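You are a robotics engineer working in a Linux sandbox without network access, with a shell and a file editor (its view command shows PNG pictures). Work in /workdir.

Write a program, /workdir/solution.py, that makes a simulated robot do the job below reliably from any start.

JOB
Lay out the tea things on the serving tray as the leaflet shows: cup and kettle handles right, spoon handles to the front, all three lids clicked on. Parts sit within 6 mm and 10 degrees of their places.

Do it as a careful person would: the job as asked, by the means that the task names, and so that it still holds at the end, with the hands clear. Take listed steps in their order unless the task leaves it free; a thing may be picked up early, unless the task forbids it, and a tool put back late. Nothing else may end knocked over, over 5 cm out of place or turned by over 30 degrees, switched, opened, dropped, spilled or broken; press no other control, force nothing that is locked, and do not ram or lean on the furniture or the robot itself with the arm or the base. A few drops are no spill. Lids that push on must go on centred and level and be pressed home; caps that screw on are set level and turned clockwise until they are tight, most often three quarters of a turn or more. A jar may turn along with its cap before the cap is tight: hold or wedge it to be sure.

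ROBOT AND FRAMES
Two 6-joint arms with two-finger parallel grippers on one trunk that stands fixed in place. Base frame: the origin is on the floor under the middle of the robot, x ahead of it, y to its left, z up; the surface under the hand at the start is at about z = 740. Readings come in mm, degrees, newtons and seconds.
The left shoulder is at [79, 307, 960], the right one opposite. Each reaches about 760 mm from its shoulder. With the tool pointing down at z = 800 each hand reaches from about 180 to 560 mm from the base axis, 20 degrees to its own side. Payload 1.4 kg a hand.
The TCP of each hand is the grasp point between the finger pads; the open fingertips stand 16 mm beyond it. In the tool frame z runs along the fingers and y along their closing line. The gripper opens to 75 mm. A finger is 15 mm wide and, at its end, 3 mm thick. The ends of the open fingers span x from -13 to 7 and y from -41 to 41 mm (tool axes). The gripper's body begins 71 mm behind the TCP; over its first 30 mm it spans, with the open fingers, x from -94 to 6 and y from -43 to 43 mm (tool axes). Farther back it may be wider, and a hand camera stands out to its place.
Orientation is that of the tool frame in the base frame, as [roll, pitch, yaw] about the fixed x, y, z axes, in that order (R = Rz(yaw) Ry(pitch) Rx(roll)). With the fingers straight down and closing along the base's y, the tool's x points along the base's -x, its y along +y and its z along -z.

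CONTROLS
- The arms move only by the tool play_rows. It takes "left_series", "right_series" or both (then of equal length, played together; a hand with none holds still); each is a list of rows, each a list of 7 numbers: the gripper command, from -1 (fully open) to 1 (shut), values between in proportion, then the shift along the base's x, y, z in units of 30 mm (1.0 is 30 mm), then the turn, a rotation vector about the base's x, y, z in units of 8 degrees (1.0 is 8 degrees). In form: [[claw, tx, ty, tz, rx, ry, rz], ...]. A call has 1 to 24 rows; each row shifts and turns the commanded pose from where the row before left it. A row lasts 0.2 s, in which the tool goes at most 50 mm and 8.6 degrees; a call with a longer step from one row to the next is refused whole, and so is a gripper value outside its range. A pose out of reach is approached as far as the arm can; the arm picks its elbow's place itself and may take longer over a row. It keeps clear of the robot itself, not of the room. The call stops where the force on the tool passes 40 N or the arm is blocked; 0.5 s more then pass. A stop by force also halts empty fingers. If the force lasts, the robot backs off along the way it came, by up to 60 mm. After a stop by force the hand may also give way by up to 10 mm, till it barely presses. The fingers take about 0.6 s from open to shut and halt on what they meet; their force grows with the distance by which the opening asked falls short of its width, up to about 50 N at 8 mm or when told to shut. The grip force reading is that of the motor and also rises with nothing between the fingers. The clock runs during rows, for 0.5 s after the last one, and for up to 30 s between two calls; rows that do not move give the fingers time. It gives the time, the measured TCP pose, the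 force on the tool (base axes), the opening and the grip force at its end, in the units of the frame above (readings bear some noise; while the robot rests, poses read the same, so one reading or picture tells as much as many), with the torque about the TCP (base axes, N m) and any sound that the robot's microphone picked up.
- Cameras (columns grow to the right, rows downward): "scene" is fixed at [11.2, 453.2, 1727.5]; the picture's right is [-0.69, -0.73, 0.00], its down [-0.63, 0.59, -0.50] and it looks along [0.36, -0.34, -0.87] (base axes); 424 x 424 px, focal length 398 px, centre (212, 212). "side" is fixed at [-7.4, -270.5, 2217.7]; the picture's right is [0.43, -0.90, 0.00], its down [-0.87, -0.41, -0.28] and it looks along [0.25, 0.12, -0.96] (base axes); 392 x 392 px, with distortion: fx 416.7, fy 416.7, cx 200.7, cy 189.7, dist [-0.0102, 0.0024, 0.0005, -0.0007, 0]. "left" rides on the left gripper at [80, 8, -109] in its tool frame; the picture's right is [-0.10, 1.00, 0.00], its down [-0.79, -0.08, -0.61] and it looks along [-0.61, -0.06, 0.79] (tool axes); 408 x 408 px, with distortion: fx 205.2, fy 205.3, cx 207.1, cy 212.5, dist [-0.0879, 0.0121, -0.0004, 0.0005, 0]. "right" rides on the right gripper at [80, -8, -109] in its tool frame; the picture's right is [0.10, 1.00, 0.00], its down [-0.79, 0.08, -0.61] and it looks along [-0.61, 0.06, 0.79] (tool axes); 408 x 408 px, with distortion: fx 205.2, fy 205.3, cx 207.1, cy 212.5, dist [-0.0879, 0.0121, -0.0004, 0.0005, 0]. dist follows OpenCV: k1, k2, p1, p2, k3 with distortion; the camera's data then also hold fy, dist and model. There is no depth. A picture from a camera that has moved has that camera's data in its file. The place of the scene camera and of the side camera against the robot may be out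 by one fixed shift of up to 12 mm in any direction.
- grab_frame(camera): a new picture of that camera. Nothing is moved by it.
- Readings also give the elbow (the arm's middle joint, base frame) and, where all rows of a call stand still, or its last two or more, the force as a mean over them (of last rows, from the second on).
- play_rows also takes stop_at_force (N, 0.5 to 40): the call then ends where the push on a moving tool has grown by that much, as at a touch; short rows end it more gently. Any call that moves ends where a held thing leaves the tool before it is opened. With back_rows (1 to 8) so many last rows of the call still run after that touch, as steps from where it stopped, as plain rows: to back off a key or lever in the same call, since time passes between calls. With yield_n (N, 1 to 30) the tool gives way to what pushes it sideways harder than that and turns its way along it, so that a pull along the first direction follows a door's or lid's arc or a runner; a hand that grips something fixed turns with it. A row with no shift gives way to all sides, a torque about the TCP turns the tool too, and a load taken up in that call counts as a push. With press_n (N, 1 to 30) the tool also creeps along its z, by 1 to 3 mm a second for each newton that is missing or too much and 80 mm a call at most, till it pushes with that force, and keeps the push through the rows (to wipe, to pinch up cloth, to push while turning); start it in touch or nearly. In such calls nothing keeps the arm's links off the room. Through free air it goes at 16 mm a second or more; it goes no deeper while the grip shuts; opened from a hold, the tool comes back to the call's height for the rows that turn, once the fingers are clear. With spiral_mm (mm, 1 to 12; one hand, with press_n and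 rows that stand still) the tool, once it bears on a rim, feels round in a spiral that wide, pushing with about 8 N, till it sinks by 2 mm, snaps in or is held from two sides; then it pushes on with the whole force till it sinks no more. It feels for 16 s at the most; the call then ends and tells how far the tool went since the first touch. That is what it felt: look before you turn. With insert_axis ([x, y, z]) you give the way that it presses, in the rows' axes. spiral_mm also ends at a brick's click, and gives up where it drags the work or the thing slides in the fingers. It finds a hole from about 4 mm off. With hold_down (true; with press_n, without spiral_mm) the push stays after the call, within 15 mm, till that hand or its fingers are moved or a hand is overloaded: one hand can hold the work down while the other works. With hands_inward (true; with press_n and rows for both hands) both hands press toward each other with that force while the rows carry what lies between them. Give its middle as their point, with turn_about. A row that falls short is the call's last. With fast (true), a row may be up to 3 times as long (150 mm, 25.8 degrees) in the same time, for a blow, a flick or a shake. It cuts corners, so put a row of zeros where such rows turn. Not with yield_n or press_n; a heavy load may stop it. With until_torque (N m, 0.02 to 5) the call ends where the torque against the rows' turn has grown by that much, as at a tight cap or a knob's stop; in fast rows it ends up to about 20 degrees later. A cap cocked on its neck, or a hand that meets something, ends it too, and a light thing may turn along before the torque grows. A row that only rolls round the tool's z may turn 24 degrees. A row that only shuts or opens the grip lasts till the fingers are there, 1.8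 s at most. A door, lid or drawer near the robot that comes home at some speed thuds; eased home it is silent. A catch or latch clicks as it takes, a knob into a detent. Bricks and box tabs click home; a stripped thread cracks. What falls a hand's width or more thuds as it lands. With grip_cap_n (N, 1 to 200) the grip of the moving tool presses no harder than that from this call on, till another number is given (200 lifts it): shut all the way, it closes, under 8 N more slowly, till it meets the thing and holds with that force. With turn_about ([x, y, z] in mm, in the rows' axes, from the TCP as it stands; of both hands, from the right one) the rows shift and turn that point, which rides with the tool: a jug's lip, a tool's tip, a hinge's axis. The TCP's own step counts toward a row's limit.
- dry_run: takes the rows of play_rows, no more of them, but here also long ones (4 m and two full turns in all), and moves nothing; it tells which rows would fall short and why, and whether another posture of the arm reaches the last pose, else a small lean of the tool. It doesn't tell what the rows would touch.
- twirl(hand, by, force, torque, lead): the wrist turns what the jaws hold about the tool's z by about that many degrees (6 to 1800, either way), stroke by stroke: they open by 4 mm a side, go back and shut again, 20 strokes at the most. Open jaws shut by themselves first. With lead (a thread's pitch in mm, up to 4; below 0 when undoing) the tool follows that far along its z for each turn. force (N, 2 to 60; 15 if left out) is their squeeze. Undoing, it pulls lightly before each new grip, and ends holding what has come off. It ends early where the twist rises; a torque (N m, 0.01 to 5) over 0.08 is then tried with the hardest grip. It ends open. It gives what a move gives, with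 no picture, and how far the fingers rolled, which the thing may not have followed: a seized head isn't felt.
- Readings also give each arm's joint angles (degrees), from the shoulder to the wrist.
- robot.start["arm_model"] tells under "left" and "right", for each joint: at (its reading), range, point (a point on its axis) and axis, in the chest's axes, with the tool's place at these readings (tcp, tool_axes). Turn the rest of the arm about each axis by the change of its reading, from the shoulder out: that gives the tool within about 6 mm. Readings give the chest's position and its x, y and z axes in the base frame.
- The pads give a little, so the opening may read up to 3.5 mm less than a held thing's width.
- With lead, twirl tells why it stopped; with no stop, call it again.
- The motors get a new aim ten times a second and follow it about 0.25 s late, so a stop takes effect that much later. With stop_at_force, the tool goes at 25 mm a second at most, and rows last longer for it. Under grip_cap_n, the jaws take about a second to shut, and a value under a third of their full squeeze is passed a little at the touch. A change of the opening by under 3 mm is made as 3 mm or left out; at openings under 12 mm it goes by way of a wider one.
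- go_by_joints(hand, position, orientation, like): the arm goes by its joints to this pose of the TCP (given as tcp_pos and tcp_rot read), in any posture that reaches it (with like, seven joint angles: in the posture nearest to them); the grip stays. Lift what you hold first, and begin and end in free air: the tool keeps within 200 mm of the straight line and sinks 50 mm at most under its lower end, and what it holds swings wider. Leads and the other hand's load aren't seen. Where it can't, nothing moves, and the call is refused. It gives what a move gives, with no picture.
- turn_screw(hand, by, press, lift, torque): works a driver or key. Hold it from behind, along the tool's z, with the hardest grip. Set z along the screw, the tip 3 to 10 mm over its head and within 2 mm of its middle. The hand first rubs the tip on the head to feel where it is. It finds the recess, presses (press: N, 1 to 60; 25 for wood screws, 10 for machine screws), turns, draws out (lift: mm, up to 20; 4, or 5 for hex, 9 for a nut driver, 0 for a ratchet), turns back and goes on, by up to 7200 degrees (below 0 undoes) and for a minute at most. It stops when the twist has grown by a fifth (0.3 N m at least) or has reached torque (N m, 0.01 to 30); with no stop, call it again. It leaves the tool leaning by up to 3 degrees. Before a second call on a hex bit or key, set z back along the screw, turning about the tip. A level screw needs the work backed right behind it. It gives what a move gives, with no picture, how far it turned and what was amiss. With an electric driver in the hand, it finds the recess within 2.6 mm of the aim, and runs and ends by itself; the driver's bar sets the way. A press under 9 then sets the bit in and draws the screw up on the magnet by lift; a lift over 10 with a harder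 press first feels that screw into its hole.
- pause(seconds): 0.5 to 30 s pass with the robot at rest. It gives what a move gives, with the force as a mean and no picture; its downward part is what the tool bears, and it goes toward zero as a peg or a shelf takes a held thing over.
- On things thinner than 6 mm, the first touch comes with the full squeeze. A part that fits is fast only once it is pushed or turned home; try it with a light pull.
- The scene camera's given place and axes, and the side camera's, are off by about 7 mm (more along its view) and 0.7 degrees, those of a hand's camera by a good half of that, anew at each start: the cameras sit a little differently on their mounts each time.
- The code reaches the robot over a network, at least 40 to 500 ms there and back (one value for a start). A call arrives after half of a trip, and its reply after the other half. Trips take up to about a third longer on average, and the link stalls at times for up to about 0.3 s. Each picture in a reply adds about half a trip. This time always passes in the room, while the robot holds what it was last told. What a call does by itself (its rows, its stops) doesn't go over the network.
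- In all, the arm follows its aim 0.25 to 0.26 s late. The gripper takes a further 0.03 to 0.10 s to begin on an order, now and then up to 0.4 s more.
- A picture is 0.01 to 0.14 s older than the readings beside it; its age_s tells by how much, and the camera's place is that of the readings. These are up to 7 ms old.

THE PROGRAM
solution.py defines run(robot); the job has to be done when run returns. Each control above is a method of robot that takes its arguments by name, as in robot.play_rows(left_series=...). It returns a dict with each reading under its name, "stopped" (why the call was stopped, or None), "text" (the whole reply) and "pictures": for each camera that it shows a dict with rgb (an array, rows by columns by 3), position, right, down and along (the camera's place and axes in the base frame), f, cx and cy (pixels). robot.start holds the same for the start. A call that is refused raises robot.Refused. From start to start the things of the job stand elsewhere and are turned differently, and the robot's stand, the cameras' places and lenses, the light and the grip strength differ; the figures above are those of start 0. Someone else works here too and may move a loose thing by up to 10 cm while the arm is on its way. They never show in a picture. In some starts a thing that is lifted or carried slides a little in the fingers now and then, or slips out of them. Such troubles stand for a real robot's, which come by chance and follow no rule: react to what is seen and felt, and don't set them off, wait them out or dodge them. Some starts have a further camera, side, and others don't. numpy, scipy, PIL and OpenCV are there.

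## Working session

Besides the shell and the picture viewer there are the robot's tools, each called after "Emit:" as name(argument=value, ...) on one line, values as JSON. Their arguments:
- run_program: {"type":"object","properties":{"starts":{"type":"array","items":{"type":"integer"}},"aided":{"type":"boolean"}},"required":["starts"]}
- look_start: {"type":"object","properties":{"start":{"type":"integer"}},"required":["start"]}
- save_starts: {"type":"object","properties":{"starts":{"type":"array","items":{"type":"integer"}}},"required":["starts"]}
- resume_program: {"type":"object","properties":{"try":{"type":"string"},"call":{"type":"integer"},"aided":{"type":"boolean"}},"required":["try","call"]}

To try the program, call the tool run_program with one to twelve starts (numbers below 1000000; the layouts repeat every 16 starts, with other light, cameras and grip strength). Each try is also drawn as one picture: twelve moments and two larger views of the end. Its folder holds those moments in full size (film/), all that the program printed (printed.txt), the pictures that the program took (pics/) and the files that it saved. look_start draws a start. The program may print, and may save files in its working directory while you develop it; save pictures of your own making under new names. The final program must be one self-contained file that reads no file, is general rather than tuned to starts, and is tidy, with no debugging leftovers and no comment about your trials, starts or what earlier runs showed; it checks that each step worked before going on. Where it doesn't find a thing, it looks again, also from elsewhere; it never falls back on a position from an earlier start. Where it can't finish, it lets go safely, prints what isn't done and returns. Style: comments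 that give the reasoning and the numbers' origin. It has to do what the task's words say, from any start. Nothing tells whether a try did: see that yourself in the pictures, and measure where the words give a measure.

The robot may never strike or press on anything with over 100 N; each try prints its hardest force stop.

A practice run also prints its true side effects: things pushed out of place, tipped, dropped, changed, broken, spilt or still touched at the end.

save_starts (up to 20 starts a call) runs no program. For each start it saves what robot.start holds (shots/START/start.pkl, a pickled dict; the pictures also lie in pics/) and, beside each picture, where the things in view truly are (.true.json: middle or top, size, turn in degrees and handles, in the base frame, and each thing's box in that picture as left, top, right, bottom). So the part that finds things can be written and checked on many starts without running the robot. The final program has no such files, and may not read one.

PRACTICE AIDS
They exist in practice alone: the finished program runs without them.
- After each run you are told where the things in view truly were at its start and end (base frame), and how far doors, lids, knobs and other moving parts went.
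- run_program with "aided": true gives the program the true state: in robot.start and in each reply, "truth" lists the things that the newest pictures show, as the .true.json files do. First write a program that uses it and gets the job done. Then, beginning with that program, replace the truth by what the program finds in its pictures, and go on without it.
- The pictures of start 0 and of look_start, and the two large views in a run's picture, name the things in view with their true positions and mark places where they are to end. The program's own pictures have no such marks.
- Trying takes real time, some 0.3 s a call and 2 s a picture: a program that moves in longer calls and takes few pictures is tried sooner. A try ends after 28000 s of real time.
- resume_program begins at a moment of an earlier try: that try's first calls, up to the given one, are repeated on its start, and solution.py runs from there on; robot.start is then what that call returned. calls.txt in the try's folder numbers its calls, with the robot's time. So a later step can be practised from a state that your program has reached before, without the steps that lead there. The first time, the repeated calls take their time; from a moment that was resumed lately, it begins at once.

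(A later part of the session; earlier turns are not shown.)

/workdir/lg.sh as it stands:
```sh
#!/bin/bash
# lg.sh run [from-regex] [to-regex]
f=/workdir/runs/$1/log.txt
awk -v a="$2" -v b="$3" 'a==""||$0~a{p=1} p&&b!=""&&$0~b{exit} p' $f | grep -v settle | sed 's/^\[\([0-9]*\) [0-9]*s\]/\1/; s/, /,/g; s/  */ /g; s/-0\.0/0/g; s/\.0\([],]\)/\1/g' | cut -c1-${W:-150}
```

Emit:
run_program(starts=[3,4], aided=true)

```text
start 3: the program ran to its end; ended at 1298 s after 710 calls; force stops 0; side effects: none; picture: runs/033_start3/film.png
truly, at the start (base frame, mm): serving tray middle [302.0, 45.0, 749.0], turned -90.0 degrees; small guest kettle middle [458.0, 501.0, 810.0], turned -81.0 degrees; small fluted glass middle [281.0, 530.0, 790.0], turned -81.0 degrees; banded napkin pack middle [314.0, 423.0, 777.0], turned 9.0 degrees; rimmed cork coaster middle [377.0, -518.0, 746.0], turned 113.0 degrees; round napkin stand middle [635.0, -523.0, 768.0], turned -14.0 degrees; blue-rimmed saucer middle [209.0, -308.0, 748.0], turned -85.0 degrees; blue-banded cup middle [354.0, -266.0, 771.0], turned -150.0 degrees; black-handled spoon middle [518.0, 47.0, 745.0], turned 1.0 degrees; blue-rimmed saucer middle [200.0, -512.0, 748.0], turned -178.0 degrees; blue-banded cup middle [367.0, -404.0, 771.0], turned 175.0 degrees; black-handled spoon middle [566.0, 29.0, 745.0], turned 0.0 degrees; pink tea tub middle [480.0, -283.0, 760.0], turned -92.0 degrees; tea bag pack middle [778.0, -351.0, 757.0], turned 6.0 degrees; pink sugar tub middle [555.0, -168.0, 760.0], turned 6.0 degrees; sugar sachet pack middle [715.0, -249.0, 757.0], turned 158.0 degrees
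truly, at the end (base frame, mm): serving tray middle [302.0, 45.0, 749.0], turned -90.0 degrees; small guest kettle middle [377.0, -108.0, 812.0], turned -91.0 degrees; small fluted glass middle [207.0, -118.0, 798.0], turned -36.0 degrees; banded napkin pack middle [392.0, 202.0, 787.0], turned -87.0 degrees; rimmed cork coaster middle [203.0, -118.0, 752.0], turned -126.0 degrees; round napkin stand middle [392.0, 201.0, 774.0], turned 91.0 degrees; blue-rimmed saucer middle [225.0, 191.0, 754.0], turned -56.0 degrees; blue-banded cup middle [224.0, 14.0, 782.0], turned -91.0 degrees; black-handled spoon middle [226.0, 107.0, 751.0], turned -90.0 degrees; blue-rimmed saucer middle [224.0, 26.0, 754.0], turned 179.0 degrees; blue-banded cup middle [226.0, 177.0, 782.0], turned -91.0 degrees; black-handled spoon middle [225.0, -54.0, 751.0], turned -90.0 degrees; pink tea tub middle [390.0, 111.0, 766.0], turned -90.0 degrees; tea bag pack middle [389.0, 110.0, 767.0], turned 90.0 degrees; pink sugar tub middle [390.0, 32.0, 766.0], turned -90.0 degrees; sugar sachet pack middle [389.0, 34.0, 767.0], turned -90.0 degrees
cpu 64

start 4: the program ran to its end; ended at 709 s after 448 calls; force stops 0; side effects: none; picture: runs/033_start4/film.png
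truly, at the start (base frame, mm): serving tray middle [332.0, 54.0, 749.0], turned -91.0 degrees; small guest kettle middle [496.0, 500.0, 810.0], turned -69.0 degrees; small fluted glass middle [317.0, 493.0, 790.0], turned -69.0 degrees; banded napkin pack middle [370.0, 395.0, 777.0], turned 21.0 degrees; rimmed cork coaster middle [290.0, -576.0, 746.0], turned -131.0 degrees; round napkin stand middle [618.0, -517.0, 768.0], turned -176.0 degrees; blue-rimmed saucer middle [196.0, -305.0, 748.0], turned -90.0 degrees; blue-banded cup middle [359.0, -252.0, 771.0], turned -154.0 degrees; black-handled spoon middle [532.0, -46.0, 745.0], turned 0.0 degrees; blue-rimmed saucer middle [204.0, -450.0, 748.0], turned -84.0 degrees; blue-banded cup middle [370.0, -365.0, 771.0], turned 176.0 degrees; black-handled spoon middle [580.0, -40.0, 745.0], turned -5.0 degrees; pink tea tub middle [567.0, -216.0, 760.0], turned -86.0 degrees; tea bag pack middle [633.0, -383.0, 757.0], turned 61.0 degrees; pink sugar tub middle [533.0, -307.0, 760.0], turned 69.0 degrees; sugar sachet pack middle [676.0, -277.0, 757.0], turned 61.0 degrees
truly, at the end (base frame, mm): serving tray middle [332.0, 54.0, 749.0], turned -91.0 degrees; small guest kettle middle [401.0, -97.0, 812.0], turned -91.0 degrees; small fluted glass middle [317.0, 493.0, 790.0], turned -69.0 degrees; banded napkin pack middle [422.0, 216.0, 789.0], turned -91.0 degrees; rimmed cork coaster middle [290.0, -576.0, 746.0], turned -131.0 degrees; round napkin stand middle [421.0, 209.0, 776.0], turned -90.0 degrees; blue-rimmed saucer middle [196.0, -305.0, 748.0], turned -90.0 degrees; blue-banded cup middle [359.0, -252.0, 771.0], turned -154.0 degrees; black-handled spoon middle [532.0, -46.0, 745.0],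 turned 0.0 degrees; blue-rimmed saucer middle [256.0, 40.0, 755.0], turned -79.0 degrees; blue-banded cup middle [370.0, -365.0, 771.0], turned 176.0 degrees; black-handled spoon middle [580.0, -40.0, 745.0], turned -5.0 degrees; pink tea tub middle [422.0, 117.0, 766.0], turned -90.0 degrees; tea bag pack middle [420.0, 119.0, 767.0], turned 90.0 degrees; pink sugar tub middle [421.0, 38.0, 766.0], turned 89.0 degrees; sugar sachet pack middle [420.0, 38.0, 767.0], turned 90.0 degrees
FAILED right saucer Lost("the saucer won't sit")
cpu 40
```

```bash
cd /workdir; ./sm.sh 033_start3 033_start4; W=130 ./lg.sh 033_start4 "RIGHT SAUCER" | head -120
```

```text
== 033_start3
. . . . spack*2 tpack*2 . . . . Rsaucer*3 [R:the jaws missed it,LF] . . . . Rspoon*2 . . .
== 033_start4
. . sugar*2 [!the held thing left ,R:stopped in row 8 (righ,LF] . . . napkins BAD(5mm,0.0,t3) . . . Rsaucer [R:the robot is in its owx11] FAILED right saucer Lost("the saucer won't sit")
383 RIGHT SAUCER cpu 34
383 take saucer at [202,-447,740] right tilt -35 at [158,-475,764] open 20 skew False
386 fit v[94] saucer d=[0.4,-0.2,-0.1,0,0,-0.2] s=0.68 n=129
391 reached,left [-0.2,2.1,0.3,0.2,0.2,-0.1] F [-1,0,2]
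394 grip 0 gap 8.6 F 41 moved [1.4,13.1,13.1]
396 in_hand v95 d=[1.6,-2.4,-1.5,-5.9,-2.4,-2.7] s=0.33/0.47 gap 3.3 lean 35
396 put FINAL [255,39,746] tilt -36 at [226,20,824] level 0
399 in_hand v96 d=[0,-0.1,-0.1,-0.5,0.2,0] s=0.38/0.40 gap 2.9 lean 40
399 fit v[96] tray d=[-1.6,1,-0.1,0.1,0,0] s=0.56 n=292
406 reached,left [-0.9,-2.9,-3.8,-0.8,0.5,-0.3] F [1,0,2]
408 high 1.4
410 grip 20 gap 19.8 F 0 moved [0.5,-0.1,0.1]
412 reached,left [2.6,-0.2,-0.6,-0.2,0.2,-0.1] F [1,1,3]
413 blocked: the robot is in its own way
413 RECOVER the robot is in its own way gap 19.8
415 grip 20 gap 19.8 F 0 moved [0,0,-0.1]
416 blocked: the robot is in its own way
416 RECOVER the robot is in its own way gap 19.8
418 grip 20 gap 19.8 F 0 moved [-0.1,-0.1,-0.1]
419 blocked: the robot is in its own way
419 RECOVER the robot is in its own way gap 19.8
421 grip 20 gap 19.8 F 0 moved [-0.1,-0.1,-0.1]
422 blocked: the robot is in its own way
422 RECOVER the robot is in its own way gap 19.8
424 grip 20 gap 19.8 F 0 moved [-0.1,-0.1,-0.1]
425 blocked: the robot is in its own way
425 RECOVER the robot is in its own way gap 19.8
427 grip 20 gap 19.8 F 0 moved [-0.1,-0.1,-0.1]
428 blocked: the robot is in its own way
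428 RECOVER the robot is in its own way gap 19.8
430 grip 20 gap 19.8 F 0 moved [-0.1,-0.1,0]
431 blocked: the robot is in its own way
431 RECOVER the robot is in its own way gap 19.8
433 grip 20 gap 19.8 F 0 moved [-0.1,-0.2,-0.2]
434 blocked: the robot is in its own way
434 RECOVER the robot is in its own way gap 19.8
436 grip 20 gap 19.8 F 0 moved [-0.1,-0.1,-0.1]
437 blocked: the robot is in its own way
437 RECOVER the robot is in its own way gap 19.8
439 grip 20 gap 19.8 F 0 moved [0,0,-0.1]
440 blocked: the robot is in its own way
440 RECOVER the robot is in its own way gap 19.8
442 grip 20 gap 19.8 F 0 moved [-0.1,-0.1,-0.1]
443 blocked: the robot is in its own way
443 RECOVER the robot is in its own way gap 19.8
445 grip 20 gap 19.8 F 0 moved [-0.1,-0.1,0]
446 blocked: the robot is in its own way
446 = right saucer TRUE [-3.1,1.3] yaw 0.0 z [6,23] tilt 1
446 FAILED right saucer Lost("the saucer won't sit")
```

View /workdir/runs/033_start3/film.png

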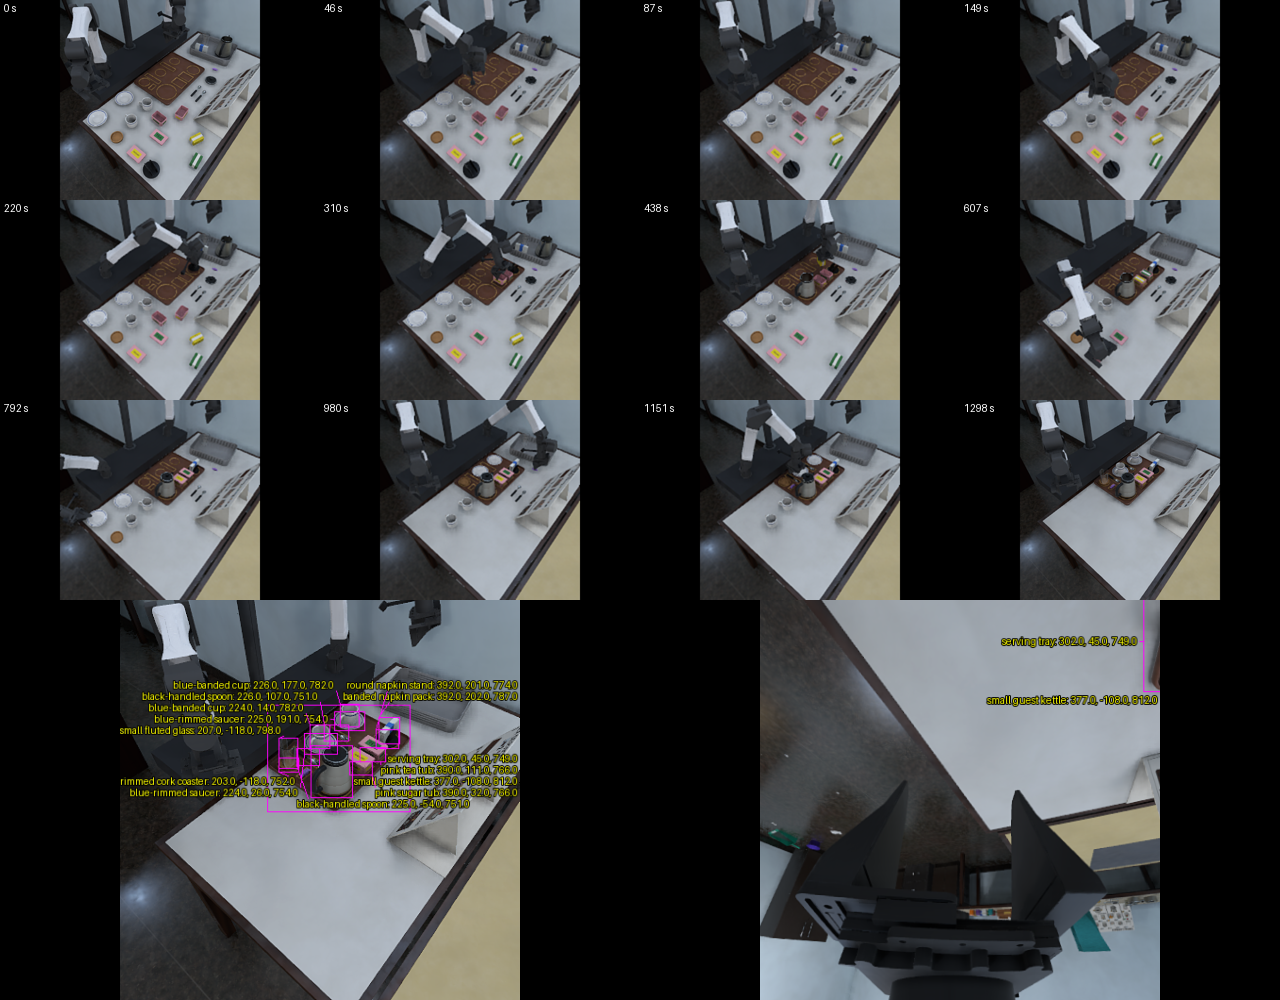

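```bash
cd /workdir; cat src/p2_arm.py
```

```text
# ----------------------------------------------------------------------------------------------
# Pictures
# ----------------------------------------------------------------------------------------------


# Brightness and two colour differences; these count for more, as shadows leave them alone.
OPPONENT = np.array([[1 / 3, 1 / 3, 1 / 3], [1.1, -1.1, 0], [0.45, 0.45, -0.9]], np.float32).T


def hand_solids(gap):
    """The two fingers, the body, the wrist, its motor, the camera and its rod, in the tool frame.

    Each is a stack of rectangles. The task's figures are filled in from pictures that one hand
    took of the other."""
    def stack(*levels):
        return np.array([[(x0, y0, z), (x1, y0, z), (x1, y1, z), (x0, y1, z)]
                         for z, x0, x1, y0, y1 in levels], float)

    def block(z, x, half):
        return stack(*[(level, *x, -half, half) for level in z])

    finger = stack((16, -11.5, 5.5, 0, 3), (0, -24, 6, 0, 7), (-20, -44, 6, 0, 13),
                   (-40, -68, 6, 0, 19), (-54, -94, 6, 0, 23), (-64, -94, 6, 0, 25)) + (0, gap / 2, 0)
    return [finger, finger * (1, -1, 1), block((-64, -89), (-94, 6), 43),
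            block((-89, -195), (-72, -16), 28), block((-89, -115), (-94, -70), 16),
            stack((-107, 88, 90, -21, 21), (-122, 72, 103, -21, 21), (-137, 85, 87, -21, 21)),
            block((-119, -129), (-15, 72), 10)]


# The board that the arms are mounted on stands out over the table's edge (measured in pictures).
BOARD_FRONT, BOARD_END, BOARD_TOP = 162.0, 435.0, 858.0


def hand_corners(gap):
    return np.concatenate(hand_solids(gap)).reshape(-1, 3)


def off_robot(points):
    """How far points are from that board, or from under it, and from the shoulders on it."""
    x, y, z = points[..., 0], abs(points[..., 1]), points[..., 2]
    beyond = np.stack([x - BOARD_FRONT, y - BOARD_END, z - BOARD_TOP], -1)
    board = norm(beyond.clip(0)) + beyond.max(-1).clip(None, 0)
    return np.minimum(board, np.maximum(np.hypot(x - 60, y - 300) - 60, z - 1060))


class View:
    """A picture, with the pose of the camera that took it (x right, y down, z along)."""

    def __init__(self, picture, pose, gap=None):
        self.rgb = np.asarray(picture["rgb"], np.float32)
        self.lab = cv2.GaussianBlur(self.rgb, (0, 0), 0.5) @ OPPONENT
        self.pose, self.gap = pose, gap
        self.focal = np.array([picture["f"], picture.get("fy", picture["f"])])
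        self.centre = np.array([picture["cx"], picture["cy"]]) - 0.5   # as pixel indices
        self.dist = np.asarray(picture.get("dist", np.zeros(5)), float)

    @property
    def eye(self):
        return self.pose[:3, 3]

    def project(self, points):
        """Pixel columns and rows of points; those behind the camera land far off the picture."""
        p = (points - self.eye) @ self.pose[:3, :3]
        depth = np.maximum(p[..., 2], 1.0)
        x, y = np.clip(p[..., 0] / depth, -3, 3), np.clip(p[..., 1] / depth, -3, 3)
        k1, k2, p1, p2, k3 = self.dist
        r2 = x * x + y * y
        gain = 1 + r2 * (k1 + r2 * (k2 + r2 * k3))
        return np.stack([x * gain + 2 * p1 * x * y + p2 * (r2 + 2 * x * x),
                         y * gain + p1 * (r2 + 2 * y * y) + 2 * p2 * x * y],
                        -1) * self.focal + self.centre

    def mask_hand(self, tcp):
        """Note how far each pixel is from the camera's own gripper and from the picture's border."""
        clear = np.pad(np.ones(np.array(self.rgb.shape[:2]) - 2, np.uint8), 1)
        for solid in hand_solids(self.gap)[:3]:
            uv = self.project(apply(tcp, solid.reshape(-1, 3))).astype(np.float32)
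            cv2.fillConvexPoly(clear, np.round(cv2.convexHull(uv)).astype(np.int32), 0)
        clear[int(self.project(apply(tcp, (0, 0, -68)))[1]):] = 0
        self.room = cv2.distanceTransform(clear, cv2.DIST_L2, 3)

    def free(self, uv):
        return sample(self.room, uv)


def sample(image, uv, outside=0.0):
    """The image's values at the pixel places uv (any shape), interpolated."""
    flat = np.asarray(uv, np.float32).reshape(-1, 2)
    count = len(flat)
    padded = np.zeros((-(-max(count, 1) // 1024) * 1024, 2), np.float32)
    padded[:count] = flat
    got = cv2.remap(image, padded.reshape(-1, 1024, 2), None, cv2.INTER_LINEAR,
                    borderValue=(outside,) * 4)
    return got.reshape((-1,) + image.shape[2:])[:count].reshape(uv.shape[:-1] + image.shape[2:])


def robust_fit(residual, x, scale, spread, rounds=4):
    """Gauss-Newton under a Cauchy loss, x held near zero by the given spreads.

    Gives the solution and its information matrix."""
    x = np.array(x, float)
    prior = np.diag(1 / np.square(spread))
    for _ in range(rounds):
        r = residual(x)
        J = np.stack([(residual(x + 0.01 * e) - r) / 0.01 for e in np.eye(len(x))], 1)
        w = 1 / (scale ** 2 + r ** 2)
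        info = (J.T * w) @ J + prior
        x -= np.linalg.solve(info, (J.T * w) @ r + prior @ x)
    return x, info


# ----------------------------------------------------------------------------------------------
# The arms: true poses from the readings, and moves that allow for the soft, sticky joints
# ----------------------------------------------------------------------------------------------

# A joint that slides one way (+1 or -1) under a torque (N m) trails its command by so many degrees:
# way * (a + b * |torque|) + c * torque + d. Each row has a, b, c, d for one joint, from stepping it;
# the spreads are how much these differ from arm to arm.
TRAIL = np.array([[0.27, 0, 0, 0], [0.2, 0.13, 0, -0.15], [0.1, 0.15, 0, 0], [0.65, 0.1, -1.0, 0],
                  [0.5, 2.5, -0.5, 0], [0.55, 0, 0, 0]])
TRAIL_SPREAD = np.array([[0.1, 0, 0, 0.05], [0.2, 0.03, 0.04, 0.3], [0.2, 0.04, 0.06, 0.2],
                         [0.2, 0.2, 0.5, 0.2], [0.15, 0.8, 0.8, 0.1], [0.15, 0.8, 0.8, 0.1]])
STICK = np.array([0.43, 1.43, 0.98, 0.68, 0.78, 0.73])   # about the most that friction holds, degrees
STIFF = np.radians([80e3, 80e3, 80e3, 20e3, 10e3, 10e3])   # N mm per degree, from pressing on the table
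# What the readings miss, from pictures of the tray in many postures: a link yields under its own
# weight (degrees per N m), and stays behind its motor by a share of the trail.
SAG = np.array([0.0, 0.06, 0.0, 0.55, 0.3, 0.0])
LASH = np.array([0.45, 0.04, 0.01, 0.03, 0.15, 0.11])
# The rest differs at each start and is calibrated: six joint offsets, the camera's shift and turn
# on its mount, and the shift and tilt of the arm's foot. These are the spreads they show.
ERROR_SPREAD = np.array([0.8, 0.3, 0.3, 1.8, 1.8, 1.9, 2.5, 2, 2, 0.3, 0.4, 0.8, 6, 4, 2, 0.4, 0.9])
OPEN = 75.0


def mount_of(hand):
    """The hand camera in the tool frame, as the task gives it."""
    s = 1 if hand == "left" else -1
    along, right = unit(np.array([-0.6092, -0.0597 * s, 0.7908])), np.array([-0.0975 * s, 0.9952, 0])
    down = unit(np.cross(along, right))
    T = shift(80.0, 7.9 * s, -109.7)
    T[:3, :3] = np.c_[np.cross(down, along), down, along]
    return T


def weight_torques(F, load=0.0):
    """Rough torque (N m) at each joint of the links' weight (in kg below) and of a load (N)."""
    at = [f[..., :3, 3] for f in F]
    hand = at[6] - 35 * F[6][..., :3, 0] - 90 * F[6][..., :3, 2]
    loads = ((0, at[0]), (1.2, (at[1] + at[2]) / 2), (0.85, (at[2] + at[3]) / 2),
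             (0.45, (at[3] + at[4]) / 2), (0.35, at[4]), (0.6, hand), (load / 9.81, at[6]))
    axes = (F[0][..., :3, 2], F[1][..., :3, 1], F[2][..., :3, 1], F[3][..., :3, 1],
            -F[4][..., :3, 0], -F[5][..., :3, 2])
    torques = []
    for j, axis in enumerate(axes):
        lever = sum(mass * (middle - at[j]) for mass, middle in loads[j:]) * 9.81e-3
        torques.append(axis[..., 1] * lever[..., 0] - axis[..., 0] * lever[..., 1])
    return np.stack(torques, -1)


class Friction:
    """Learns one joint's trail (a Gaussian process). Cases are rows of angle, way, torque and load."""

    def __init__(self, joint):
        self.mean, self.spread = TRAIL[joint], TRAIL_SPREAD[joint]
        self.cases = np.zeros((0, 4))
        self.misses = self.doubts = self.weights = np.zeros(0)

    @staticmethod
    def terms(cases):
        _, way, torque, _ = cases.T
        return np.c_[way, way * abs(torque), torque, np.ones(len(cases))]

    def likeness(self, cases):
        """The gears add a ripple: about 0.17 degrees that last for 8, and 0.12 that last for 0.4."""
        apart = cases[:, None] - self.cases
        ripple = sum(size ** 2 * np.exp(-(apart[..., 0] / length) ** 2 / 2)
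                     for size, length in ((0.17, 8), (0.12, 0.4)))
        same_load = apart[..., 3] == 0
        return (self.terms(cases) * self.spread ** 2 @ self.terms(self.cases).T
                + same_load * ((apart[..., 1] == 0) * ripple + (0.12 * cases[:, 3:]) ** 2))

    def learn(self, case, trail, doubt):
        self.cases, self.doubts = np.vstack([self.cases, case])[-90:], np.r_[self.doubts, doubt][-90:]
        self.misses = np.r_[self.misses, trail - self.terms(self.cases[-1:]) @ self.mean][-90:]
        # The older a case, the less it tells of the present posture.
        noise = self.doubts ** 2 + 0.2 ** 2 * (1 - 0.8 ** np.arange(len(self.misses))[::-1])
        self.weights = np.linalg.solve(self.likeness(self.cases) + np.diag(noise), self.misses)

    def trail(self, cases):
        return self.terms(cases) @ self.mean + self.likeness(cases) @ self.weights


class Blocked(Exception):
    """A move ended early, or didn't have its effect."""


class Arm:
    def __init__(self, robot, hand):
        self.robot, self.hand = robot, hand
        self.errors = np.zeros(len(ERROR_SPREAD))
        self.claw = -1.0
        self.load = 0.0                  # weight in the hand, N
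        self.way = np.zeros(6)           # the direction in which each joint last moved
        self.frictions = [Friction(joint) for joint in range(6)]
        self.q = None
        self.snapped = False
        self.troubles = []               # postures in which something has gone wrong
        self.read(robot.start)
        self.aim = self.q.copy()         # the commanded joint angles
        self.aim_known = False

    def read(self, reply):
        h = self.hand
        q = (np.delete(reply[h + "_joint angles"], 2) - STRAIGHT) * SENSE[h]
        if self.q is not None:
            self.way = np.where(abs(q - self.q) > 0.15, np.sign(q - self.q), self.way)
        self.q = q
        self.reading = shift(*reply[h + "_tcp_pos"])
        self.reading[:3, :3] = Rotation.from_euler("xyz", reply[h + "_tcp_rot"], True).as_matrix()
        self.gap = reply[h + "_finger_gap"]
        self.force = np.array(reply.get(h + "_mean force", reply[h + "_contact_force"]))
        self.snapped |= "snap" in (reply.get("heard") or "")
        self.reply = reply

    # -- where the hand truly is

    def true(self, q, trail=0.0, errors=None):
        """The TCP's true pose at the read joint angles q."""
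        e = self.errors if errors is None else errors
        q = q + e[:6] + SAG * weight_torques(links(self.hand, q)) - LASH * trail
        foot = BASE[self.hand]
        return shift(*foot) @ nudge([*e[12:17], 0]) @ shift(*-foot) @ forward(self.hand, q)

    def solve(self, T):
        """The readings at which the TCP truly is at T."""
        e, foot = self.errors, BASE[self.hand]
        q = inverse(self.hand, shift(*foot) @ inv(nudge([*e[12:17], 0])) @ shift(*-foot) @ T)
        return q - e[:6] - SAG * weight_torques(links(self.hand, q))

    def mount(self, errors=None):
        e = self.errors if errors is None else errors
        T = mount_of(self.hand)
        T[:3, 3] += e[6:9]
        T[:3, :3] = nudge([0, 0, 0, *e[9:12]])[:3, :3] @ T[:3, :3]
        return T

    def state(self, reading=None):
        """What true_from needs to know of this moment."""
        trail = np.clip(self.aim - self.q, -STICK, STICK)
        return self.q, trail, self.reading if reading is None else reading

    def true_from(self, state, errors=None):
        # The joint readings are rounded, so they only supply the correction to the read pose.
        q, trail, reading = state
        return self.true(q, trail, errors) @ inv(forward(self.hand, q)) @ reading

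    @property
    def pose(self):
        return self.true_from(self.state())

    def look(self):
        picture = self.robot.grab_frame(camera=self.hand)["pictures"][self.hand]
        told = shift(*picture["position"])
        told[:3, :3] = Rotation.from_matrix(
            np.c_[picture["right"], picture["down"], picture["along"]]).as_matrix()
        state = self.state(told @ inv(mount_of(self.hand)))
        view = View(picture, self.true_from(state) @ self.mount(), self.gap)
        view.state, view.tcp, view.arm = state, self.true_from(state), self
        view.mask_hand(view.tcp)
        return view

    # -- moving

    def sync(self):
        """Make the commanded pose known again: go_by_joints sets it outright, where the arm is."""
        if not self.aim_known:
            aim = np.clip(self.commands(self.q, 0)[0], Q_MIN + 1, Q_MAX - 1)
            T = forward(self.hand, aim)
            try:
                self.read(self.robot.go_by_joints(
                    hand=self.hand, position=T[:3, 3].tolist(),
                    orientation=Rotation.from_matrix(T[:3, :3]).as_euler("xyz", True).tolist()))
                self.aim, self.aim_known = aim, True
            except self.robot.Refused:
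                pass

    def give(self, q, push=(0.0, 0.0, 0.0)):
        """How far the command has to lead the joints to bear the load and to push (N) as well."""
        return jacobian(self.hand, q)[:3].T @ np.add(push, (0, 0, self.load)) * np.degrees(1) / STIFF

    def cases(self, q, way):
        q = np.reshape(q, (-1, 6))
        F = links(self.hand, q)
        return np.stack(np.broadcast_arrays(q, way, weight_torques(F, self.load), self.load), -1)

    def commands(self, q, way):
        """The commands that bring the joints to the angles q as they slide the given ways.

        One that is to stay put (way 0) keeps most of its present trail, a little inside its slack."""
        def lead(cases):
            return [self.give(row) for row in cases[..., 0]] + np.stack(
                [friction.trail(cases[:, j]) for j, friction in enumerate(self.frictions)], 1)
        now = np.clip(self.aim - self.q - lead(self.cases(self.q, 0)), -0.6 * STICK, 0.6 * STICK)
        return q + lead(self.cases(q, way)) + 0.7 * now * np.equal(way, 0)

    def learn(self, way, beyond=0.0, doubt=0.05):
        """Note the trail of the joints that have just slid; those that stuck need more (beyond)."""
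        trail = self.aim - self.q - self.give(self.q) + way * beyond
        for j in np.flatnonzero(way):
            self.frictions[j].learn(self.cases(self.q, way)[0, j], trail[j], doubt)

    def play(self, aims, rest=0, claw=None, pushing=False, **options):
        """Lead the command through the joint angles aims, one row each, then rest some rows."""
        if not np.isfinite(aims).all():
            raise Blocked("out of reach")
        steps = [self.aim]
        for aim in np.clip(np.reshape(aims, (-1, 6)), Q_MIN + 0.3, Q_MAX - 0.3):
            off = between(forward(self.hand, steps[-1]), forward(self.hand, aim))
            count = int(max(norm(off[:3]) / 130, norm(off[3:]) / 22)) + 1
            steps += list(np.linspace(steps[-1], aim, count + 1)[1:])
        steps += [steps[-1]] * rest
        self.claw = self.claw if claw is None else max(claw, -1.0)
        for first in range(0, len(steps) - 1, 24):
            some = np.array(steps[first:first + 25])
            poses = forward(self.hand, some)
            rows = np.array([[self.claw, *between(a, b) / (30, 30, 30, 8, 8, 8)]
                             for a, b in zip(poses, poses[1:])])
            if norm(rows[:, 1:4]).max() > 1.6 or norm(rows[:, 4:]).max() > 1.05:
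                options = dict(options, fast=True)
            series = {self.hand + "_series": rows.tolist()}
            # Near itself the robot cuts a command short without a word, so it is asked first.
            close = off_robot(apply(poses, hand_corners(OPEN))).min() < 12
            if close and "would meet" in self.robot.dry_run(**series)["text"]:
                raise Blocked("the robot is in its own way")
            reply = self.robot.play_rows(**series, **options)
            self.read(reply)
            self.aim = some[-1]
            short = not pushing and abs(self.aim - self.q - self.give(self.q))[:3].max() > 6
            if reply["stopped"] or short:
                self.aim, self.aim_known = self.commands(self.q, self.way)[0], False
                raise Blocked(reply["stopped"] or "the arm fell short")

    def follow(self, *legs, speed=45.0, rest=2, claw=None, touch=False):
        """Move through legs of joint angles at speed mm a row, easing off at the end of each.

        A move that may end in touch with something tells nothing about the joints."""
        self.sync()
        path, start = [], self.q
        for leg in legs:
            corners = np.vstack([start, leg])
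            if not np.isfinite(corners).all():
                raise Blocked("out of reach")
            fine = np.vstack([start] + [np.linspace(a, b, int(abs(b - a).max() / 5) + 2)[1:]
                                        for a, b in zip(corners, corners[1:])])
            places = forward(self.hand, fine)[:, :3, 3]
            # A degree of any joint is timed like 5 mm.
            length = np.r_[0, np.cumsum(np.maximum(norm(np.diff(places, axis=0)),
                                                   5 * abs(np.diff(fine, axis=0)).max(1)) + 1e-6)]
            if length[-1] < 0.3:
                continue
            count = int(np.ceil(length[-1] / speed)) + 1
            pace = np.minimum(1, np.minimum(np.arange(count) + 1, (count - np.arange(count)) / 1.3) / 2)
            marks = np.cumsum(pace) / pace.sum() * length[-1]
            path += list(np.stack([np.interp(marks, length, fine[:, j]) for j in range(6)], 1))
            start = fine[-1]
        if not path:
            return self.play([], max(rest, 1), claw)
        # A joint is led only once it has 0.15 degrees to go; till then it is left inside its slack.
        ways, held, way, last, run = [], [], np.zeros(6), self.q, np.zeros(6)
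        for q in path:
            step = np.where((abs(q - last) > 0.15) | ((q - last) * way > 0), q - last, 0)
            run = np.where(step * run < 0, step, run + step)
            way, last = np.where(step != 0, np.sign(step), way), last + step
            ways.append(way)
            held.append(last)
        self.play(self.commands(held, ways), rest, claw)
        self.way = np.where(way != 0, way, self.way)
        if not touch:
            # After a quick move, momentum has carried the joints some way into their slack.
            self.learn(way * (abs(run) > 0.7), speed / 400, speed / 200)

    def settle(self, T, within=0.8, point=(0, 0, 12), height=0.4, tries=6, touch=False):
        """Creep until a point of the tool is where the true pose T has it. Gives the miss, in mm.

        A joint sticks and then slips by some 0.15 degrees, so only those are moved that gain more
        than they scatter. A millimetre of height counts as height, a degree as 0.5 mm."""
        weights = np.array([1, 1, height, 0.5, 0.5, 0.5])
        for attempt in range(tries + 1):
            off = weights * between(self.pose @ shift(*point), T @ shift(*point))
            if norm(off) < within or attempt == tries:
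                return norm(off)
            J = jacobian(self.hand, self.q)
            J[:3] += np.radians(np.cross(J[3:].T, T[:3, :3] @ point)).T
            J, options = weights[:, None] * J, []
            for chosen in np.array(list(itertools.product((0, 1), repeat=6)))[1:]:
                A = J * chosen
                step = np.linalg.solve(A.T @ A + 0.02 * np.eye(6), A.T @ off)
                scatter = np.where(step * self.way > 0, 0.13, 0.2)
                options.append((np.square(off - J @ step).sum() + np.square(scatter * A).sum(), step))
            step, before = min(options, key=lambda option: option[0])[1], self.q
            self.play(self.commands(self.q + step, np.sign(step)), rest=1)
            if not touch:
                self.learn(np.sign(step), 0.12 * ((self.q - before) * np.sign(step) < 0.05))

    def unload(self):
        """Take away the lead that bears the load's weight."""
        aim, self.load = self.aim - self.give(self.q), 0.0
        self.play(aim, 1)

    def press(self):
        """Push a lid straight down, ever harder, till it is heard to snap; then ease off."""
        start, lead = self.aim, self.give(self.q, (0, 0, -1)) - self.give(self.q)
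        # The robot takes itself for blocked when it is 110 mm short of its command.
        for force in np.minimum((8, 13, 18), 90 / norm(jacobian(self.hand, self.q)[:3] @ lead)):
            if not self.snapped:
                self.play(np.linspace(self.aim, start + force * lead, 4)[1:], 1, pushing=True)
        self.play(np.linspace(self.aim, start, 4)[1:], 1, pushing=True)
        return self.snapped

    def grip(self, opening, rest=3, **options):
        self.play([], rest, 1 - 2 * opening / OPEN, **options)
```

```bash
cd /workdir; cat src/p7_plan.py; tail -5 runs/033_start4/log.txt | cut -c1-200; cat runs/033_start4/calls.txt | sed -n 408,418p | cut -c1-400
```

```text
# ----------------------------------------------------------------------------------------------
# Room to move: everything stands on the table, so a map of heights tells what is in the way
# ----------------------------------------------------------------------------------------------

MAP_ORIGIN, MAP_CELL, MAP_SIZE = np.array([40.0, -800.0]), 2.0, (470, 820)
MARGINS = np.array([1, 3, 5, 8, 12, 17, 24], np.float32)


def hand_points():
    """Points on the shut gripper, the side that each opens to, and the clearance it needs."""
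    points, sides = [], []
    for k, rings in enumerate(hand_solids(0)):
        middles = np.broadcast_to(rings.mean(1, keepdims=True), rings.shape)
        skin = Shape(loft([middles[0], *rings, middles[-1]], BLACK)).surface(8 if k < 2 else 14)
        points.append(np.r_[skin, rings.reshape(-1, 3)])
        sides += [(1, -1)[k] if k < 2 else 0] * len(points[-1])
    points = np.concatenate(points).astype(np.float32)
    return points, np.array(sides, np.float32), np.minimum(0.4 + 0.035 * (16 - points[:, 2]), 4.5)


HAND_POINTS, HAND_SIDES, HAND_NEEDS = hand_points()
# The fifth joint's motor, a drum that stands out from the wrist, in the frame of the fourth link.
MOTOR_POINTS = np.array([(x, *point) for x, radius in ((38, 37), (64, 37), (90, 37), (90, 18))
                         for point in circle(12) * radius - (0, WRIST)])


class Terrain:
    def __init__(self, things, unknown=None):
        """unknown: a function that marks the cells where nothing has been looked at yet."""
        x, y = (MAP_ORIGIN + MAP_CELL * np.stack(np.indices(MAP_SIZE), -1)).transpose(2, 0, 1)
        height = np.full(MAP_SIZE, TABLE, np.float32)
        if unknown:
            # Nothing is taller than the kettle, but for the leaflet at the back.
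            height[unknown(x, y)] = TABLE + 140
            height = np.maximum(height, np.minimum(TABLE + (x - 580) * 1.73, TABLE + 260)).astype(np.float32)
        for thing in things:
            points = apply(thing.pose, thing.kind.skin)
            np.maximum.at(height, self.cells(points), points[:, 2].astype(np.float32))
            if thing.kind.name == "basket":
                # The room's wall runs along the far side of the basket.
                height[y > thing.pose[1, 3] + 150] = 1400
        self.top = height
        # The highest thing within each of the margins.
        self.near = np.stack([cv2.dilate(height, cv2.getStructuringElement(
            cv2.MORPH_ELLIPSE, (2 * int(r / MAP_CELL) + 1,) * 2)) for r in MARGINS], -1)

    @staticmethod
    def cells(points):
        return tuple(np.clip((points[..., k] - MAP_ORIGIN[k]) / MAP_CELL + 0.5, 0, MAP_SIZE[k] - 1)
                     .astype(np.int32) for k in (0, 1))

    def clearance(self, points):
        """About how far the points are from anything, up to the widest margin."""
        i, j = self.cells(points)
        out = np.full(i.shape, MARGINS[-1])
        close = points[..., 2] - self.near[i, j, -1] < MARGINS[-1]
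        above = points[close][:, 2:] - self.near[i[close], j[close]]
        out[close] = np.maximum(above, np.r_[-99, MARGINS[:-1]]).min(1)
        close = points[..., 0] < BOARD_FRONT + MARGINS[-1]
        out[close] = np.minimum(out[close], off_robot(points[close]))
        return out

    def room(self, arm, q, gaps):
        """For each posture: the least clearance beyond what is needed, and the same without the
        fingertips, which have to go close."""
        def hand(T, some=slice(None)):
            return apply(T, HAND_POINTS) + HAND_SIDES[:, None] * (T[:, :3, 1] * half[some])[:, None]

        F, half = links(arm.hand, q), np.broadcast_to(gaps, len(q))[:, None] / 2
        points = hand(arm.true(q))
        slack = self.clearance(points) - HAND_NEEDS
        # The robot also keeps its hand off itself, but goes by its commands.
        close = points[..., 0].min(1) < BOARD_FRONT + 50
        slack[close] = np.minimum(slack[close], off_robot(hand(F[6][close], close)) - 6)
        # The forearm and wrist, as a chain of balls of 45 mm radius.
        joints = np.stack([F[4], F[3], 0.7 * F[3] + 0.3 * F[2]], 1)[..., :3, 3]
        balls = joints[:, :, None] + [(0, 0, -45), (30, 0, -30), (-30, 0, -30), (0, 30, -30), (0, -30, -30)]
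        limb = np.concatenate([balls.reshape(len(q), -1, 3), apply(F[3], MOTOR_POINTS)], 1)
        forearm = np.where(limb[..., 0] > 200, self.clearance(limb), 99).min(1) - 7
        return (np.minimum(slack.min(1), forearm),
                np.minimum(slack[:, HAND_POINTS[:, 2] < -25].min(1), forearm))


def rate(arm, terrain, poses, gaps, entry=0.0, lack=2.5):
    """What speaks against each pose as one to take or leave a thing in; inf if it can't be done.

    The hand comes from above, and for the last entry mm from the side. The fingertips may lack
    so many mm of their clearance, at a cost."""
    shape = poses.shape[:-2]
    poses, gaps = poses.reshape(-1, 4, 4), np.broadcast_to(gaps, shape).ravel()
    cost = np.full(len(poses), np.inf)
    can = np.flatnonzero(leeway(inverse(arm.hand, poses)) > 0)
    q, above = arm.solve(poses[can]), arm.solve(shift(z=45) @ backed(poses[can], entry))
    keep = (leeway(q) > 4) & (leeway(above) > 3)
    can, q = can[keep], q[keep]
    for first in range(0, len(can), 400):
        some, at = can[first:first + 400], q[first:first + 400]
        tight, wide = terrain.room(arm, at, gaps[some])
        if entry:
            tight = np.minimum(tight, terrain.room(
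                arm, np.nan_to_num(arm.solve(backed(poses[some], entry))), gaps[some])[0])
        cost[some] = np.where((tight > -lack) & (wide > -2.5),
                              5 / (1.5 + wide.clip(0)) - 50 / lack ** 2 * tight.clip(None, 0) + 6 / leeway(at)
                              + (20 / (at[:, 2] - Q_MIN[2])) ** 2 + (at[:, 4] / 70) ** 2, np.inf)
        for bad in arm.troubles:
            cost[some] += 4 * np.exp(-(norm(at - bad) / 25) ** 2)
    return cost.reshape(shape)


def line(arm, start, end, step=20.0):
    """Joint angles that lead the tool straight from one true pose to another."""
    off = between(start, end)
    count = int(max(norm(off[:3]), 4 * norm(off[3:])) / step) + 1
    poses = np.array([nudge(off * k / count) for k in range(1, count + 1)])
    poses[:, :3, :3], poses[:, :3, 3] = poses[:, :3, :3] @ start[:3, :3], poses[:, :3, 3] + start[:3, 3]
    return arm.solve(poses)


def room_with(arm, terrain, q, gap, carried):
    """The clearance in each posture of the arm and of what it carries (points in the tool's frame)."""
    room = terrain.room(arm, q, gap)[0]
    return room if carried is None else np.minimum(
        room, terrain.clearance(apply(arm.true(q), carried)).min(1) - 4)


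def hover(arm, terrain, pose, height, gap, carried=None):
    """The pose raised by height, and moved 18 mm clear of the robot's board if there is room."""
    points = apply(pose, hand_corners(gap) if carried is None else np.r_[hand_corners(gap), carried])
    beside = points[(points[:, 2] < BOARD_TOP) & (abs(points[:, 1]) < BOARD_END + 12)]
    out = min(BOARD_FRONT + 18 - beside[:, 0].min(initial=999), 50)
    poses = np.array([shift(x, 0, height) @ pose for x in np.arange(0, max(out, 0) + 3, 3)])
    q = arm.solve(poses)
    return poses[np.where(leeway(q) > 2, room_with(arm, terrain, np.nan_to_num(q), gap, carried), -99).argmax()]


def route(arm, terrain, goal, gap, carried=None):
    """Legs of joint angles to the true pose goal: straight up, across, and straight down."""
    start, best = arm.pose, (-np.inf, None)
    top = max(start[2, 3], goal[2, 3])
    if leeway(arm.solve(goal)) < 0:
        raise Blocked("out of reach")
    for height, lean in sorted(itertools.product((0, 20, 45, 75, 110, 150, 200), (0, 7, 15, 26, 38)),
                               key=lambda option: option[0] + 12 * option[1]):
        legs = []
        for end, q in ((start, arm.q), (goal, arm.solve(goal))):
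            rise = line(arm, end, shift(z=top + height - end[2, 3]) @ end)
            # As far up as the joints allow; beyond that, leaning back gains height.
            legs.append(np.vstack([q, rise[:np.argmin(np.r_[leeway(rise) > 3, False])]]))
        corners = [legs[0][-1], legs[1][-1]]
        if lean:
            back = lean * np.array([0, -1, 0.2 if lean < 30 else -0.2, 0.8, 0, 0])
            corners[1:1] = [np.clip(q + back, Q_MIN + 8, Q_MAX - 5) for q in corners]
        across = np.vstack([np.linspace(a, b, int(abs(b - a).max() / 2.5) + 2)
                            for a, b in zip(corners, corners[1:])])
        # The arm cuts corners by up to 12 mm when it is well under way.
        places = forward(arm.hand, across)[:, :3, 3]
        under_way = np.minimum(*(norm(places - places[k]) + 3 * abs(across - across[k]).max(1)
                                 for k in (0, -1)))
        room = room_with(arm, terrain, across, gap, carried)
        slack = (room - np.minimum(0.3 * under_way, 12))[under_way > 8].min(initial=0)
        if slack > best[0]:
            best = slack, [legs[0], across, legs[1][::-1]]
        if slack >= 0:
            break
    if best[0] < -9:
        raise Blocked("no clear way")
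    return best[1]


def viewpoints(arm, terrain, target, distances, gap=OPEN):
    """Reachable poses, with room around them, whose camera sees target above the fingertips."""
    heading, tilt, roll, far = np.array(list(itertools.product(
        range(-100, 101, 20), (0, 15, 30, 45), range(-90, 91, 30), distances))).T
    poses = tool(heading, tilt, roll)
    sight = poses[:, :3, :3] @ unit(np.array([-0.28, 0, 0.96]))
    poses[:, :3, 3] = target - sight * far[:, None] - poses[:, :3, :3] @ mount_of(arm.hand)[:3, 3]
    q = arm.solve(poses)
    keep = np.flatnonzero((leeway(q) > 8) & (sight[:, 2] < -0.55))
    if len(keep):
        keep = keep[terrain.room(arm, q[keep], gap)[0] > 15]
    return poses[keep], q[keep], -sight[keep, 2]
[443 704s]   RECOVER the robot is in its own way gap 19.8
[445 705s]    grip 20 gap 19.8 F 0 moved [-0.1, -0.1, 0.0]
[446 705s]    blocked: the robot is in its own way
[446 705s]  = right saucer TRUE [-3.1, 1.3] yaw 0.0 z [6.0, 23.0] tilt 1
[446 705s] FAILED right saucer Lost("the saucer won't sit")
408 680.4 s play_rows
409 680.5 s dry_run
410 682.4 s play_rows
411 682.6 s dry_run
412 687.8 s play_rows
413 688.0 s dry_run
414 688.2 s dry_run
415 689.4 s play_rows
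416 689.6 s dry_run
417 689.8 s dry_run
418 691.0 s play_rows
```

```bash
cd /workdir; W=170 ./lg.sh 033_start4 "SUGAR cpu" "KETTLE cpu" | head -50; W=130 ./lg.sh 033_start4 "NAPKINS cpu" "SUGAR LID"
```

```text
134 SUGAR cpu 24
134 take sugar tub at [531,-302,740] right tilt 15 at [526,-301,778] open 74 skew False
136 fit v[49] sugar tub d=[-0.7,-1.3,0.3,0,0,0.1] s=0.49 n=197
141 reached,left [0.5,1,2.4,0.1,-0.1,0.5] F [-1,-1,2]
144 grip 0 gap 51.7 F 16 moved [0,0.1,0.4]
146 in_hand v50 d=[0.5,0.1,1.2,0.1,-0.4,-0.4] s=0.50/0.50 gap 51.7 lean 0
146 put FINAL [418,43,746] tilt 15 at [413,43,782] level 1
147 !! None the held thing left the tool; the commanded pose is now the 
147 blocked: stopped in row 8 (right hand): the held thing left the tool; the commanded pose is now the
147 RECOVER stopped in row 8 (right hand): the held thing left the tool; gap 28.2
148 grip 74 gap 74.1 F 0 moved [0.1,-0.2,0]
150 LOOK FOR sugar tub
156 find sugar tub [(np.float64(0.36),[523,-175])]
156 take sugar tub at [523,-175,740] right tilt 38 at [516,-174,777] open 74 skew False
158 fit v[54] sugar tub d=[0,0.3,-0.2,0,0,0] s=0.48 n=180
161 reached,left [0.6,0.7,-0.4,-0.1,0.2,0] F [1,0,2]
162 grip 0 gap 51.7 F 16 moved [-0.5,0.6,-1.3]
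164 in_hand v55 d=[-1.2,0.3,0.6,-0.2,0.3,-0.3] s=0.66/0.66 gap 51.7 lean 1
164 put FINAL [418,43,746] tilt 38 at [411,43,781] level 1
166 in_hand v56 d=[-0.1,0,0,0,0,0.1] s=0.63/0.64 gap 51.7 lean 0
166 fit v[56] tray d=[-0.1,-1.1,-0.5,0,0,0] s=0.58 n=330
171 reached,left [0.6,-0.2,-1.9,0.2,0.2,-0.1] F [0,1,4]
172 high 0.9
173 grip 61 gap 60.5 F 0 moved [-1.4,-0.8,-6.1]
177 fit v[57] tray d=[0.2,-0.9,-0.2,0,-0.1,0] s=0.56 n=357
177 fit v[58] tray d=[-0.9,0.3,0.2,0.1,0,0.1] s=0.61 n=434
177 fit v[57,58] sugar tub d=[2.5,-0.3,1.2,0.2,0,0.6] s=0.57 n=357
177 stands [-1.3,0.2,0.7,-0.2,0,0.6]
177 = sugar TRUE [-1.7,1.9] yaw 1.0 z [6,46] tilt 0
265 NAPKINS cpu 29
265 take napkin pack at [368,399,744] left tilt 0 at [365,398,812] open 43 skew False
268 fit v[74] napkin pack d=[-0.6,-0.4,0.1,0,0,-0.5] s=0.67 n=80
273 reached,left [0.1,0.2,1,0,-0.2,-0.1] F [0,0,3]
274 grip 0 gap 19.6 F 13 moved [-1.2,0.8,-1.5]
276 in_hand v75 d=[-0.4,-0.1,-0.5,0.2,-0.4,0.3] s=0.61/0.73 gap 19.6 lean 0
276 put FINAL [419,214,757] tilt 1 at [419,220,823] level 1
278 in_hand v76 d=[0.1,0.1,-0.1,-0.1,0,-0.2] s=0.69/0.77 gap 19.6 lean 2
278 fit v[76] tray d=[-0.4,-0.1,0.5,0,0.1,-0.2] s=0.49 n=412
278 fit v[76] stand d=[5.7,-0.3,0.1,0.1,0,0.7] s=0.35 n=75
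286 reached,left [-0.7,1,0,0.1,-0.1,0.4] F [1,0,1]
289 reached,left [-0.8,0.1,0.1,0,0,0] F [0,-1,3]
290 high -1.7
291 grip 30 gap 29.5 F 0 moved [-0.5,-0.1,-1.9]
295 fit v[77] tray d=[-0.1,0.5,0.4,0,0.1,-0.1] s=0.48 n=399
295 fit v[78] tray d=[0.1,-0.3,0,0,0,-0.1] s=0.49 n=523
295 fit v[77,78] napkin pack d=[1.2,0.9,-1.3,0.4,-0.5,-0.3] s=0.76 n=189
295 stands [1.5,-0.5,-0.8,-0.3,0.5,-0.5]
295 = napkins TRUE [-5.2,1] yaw 0.0 z [13,84] tilt 3
```

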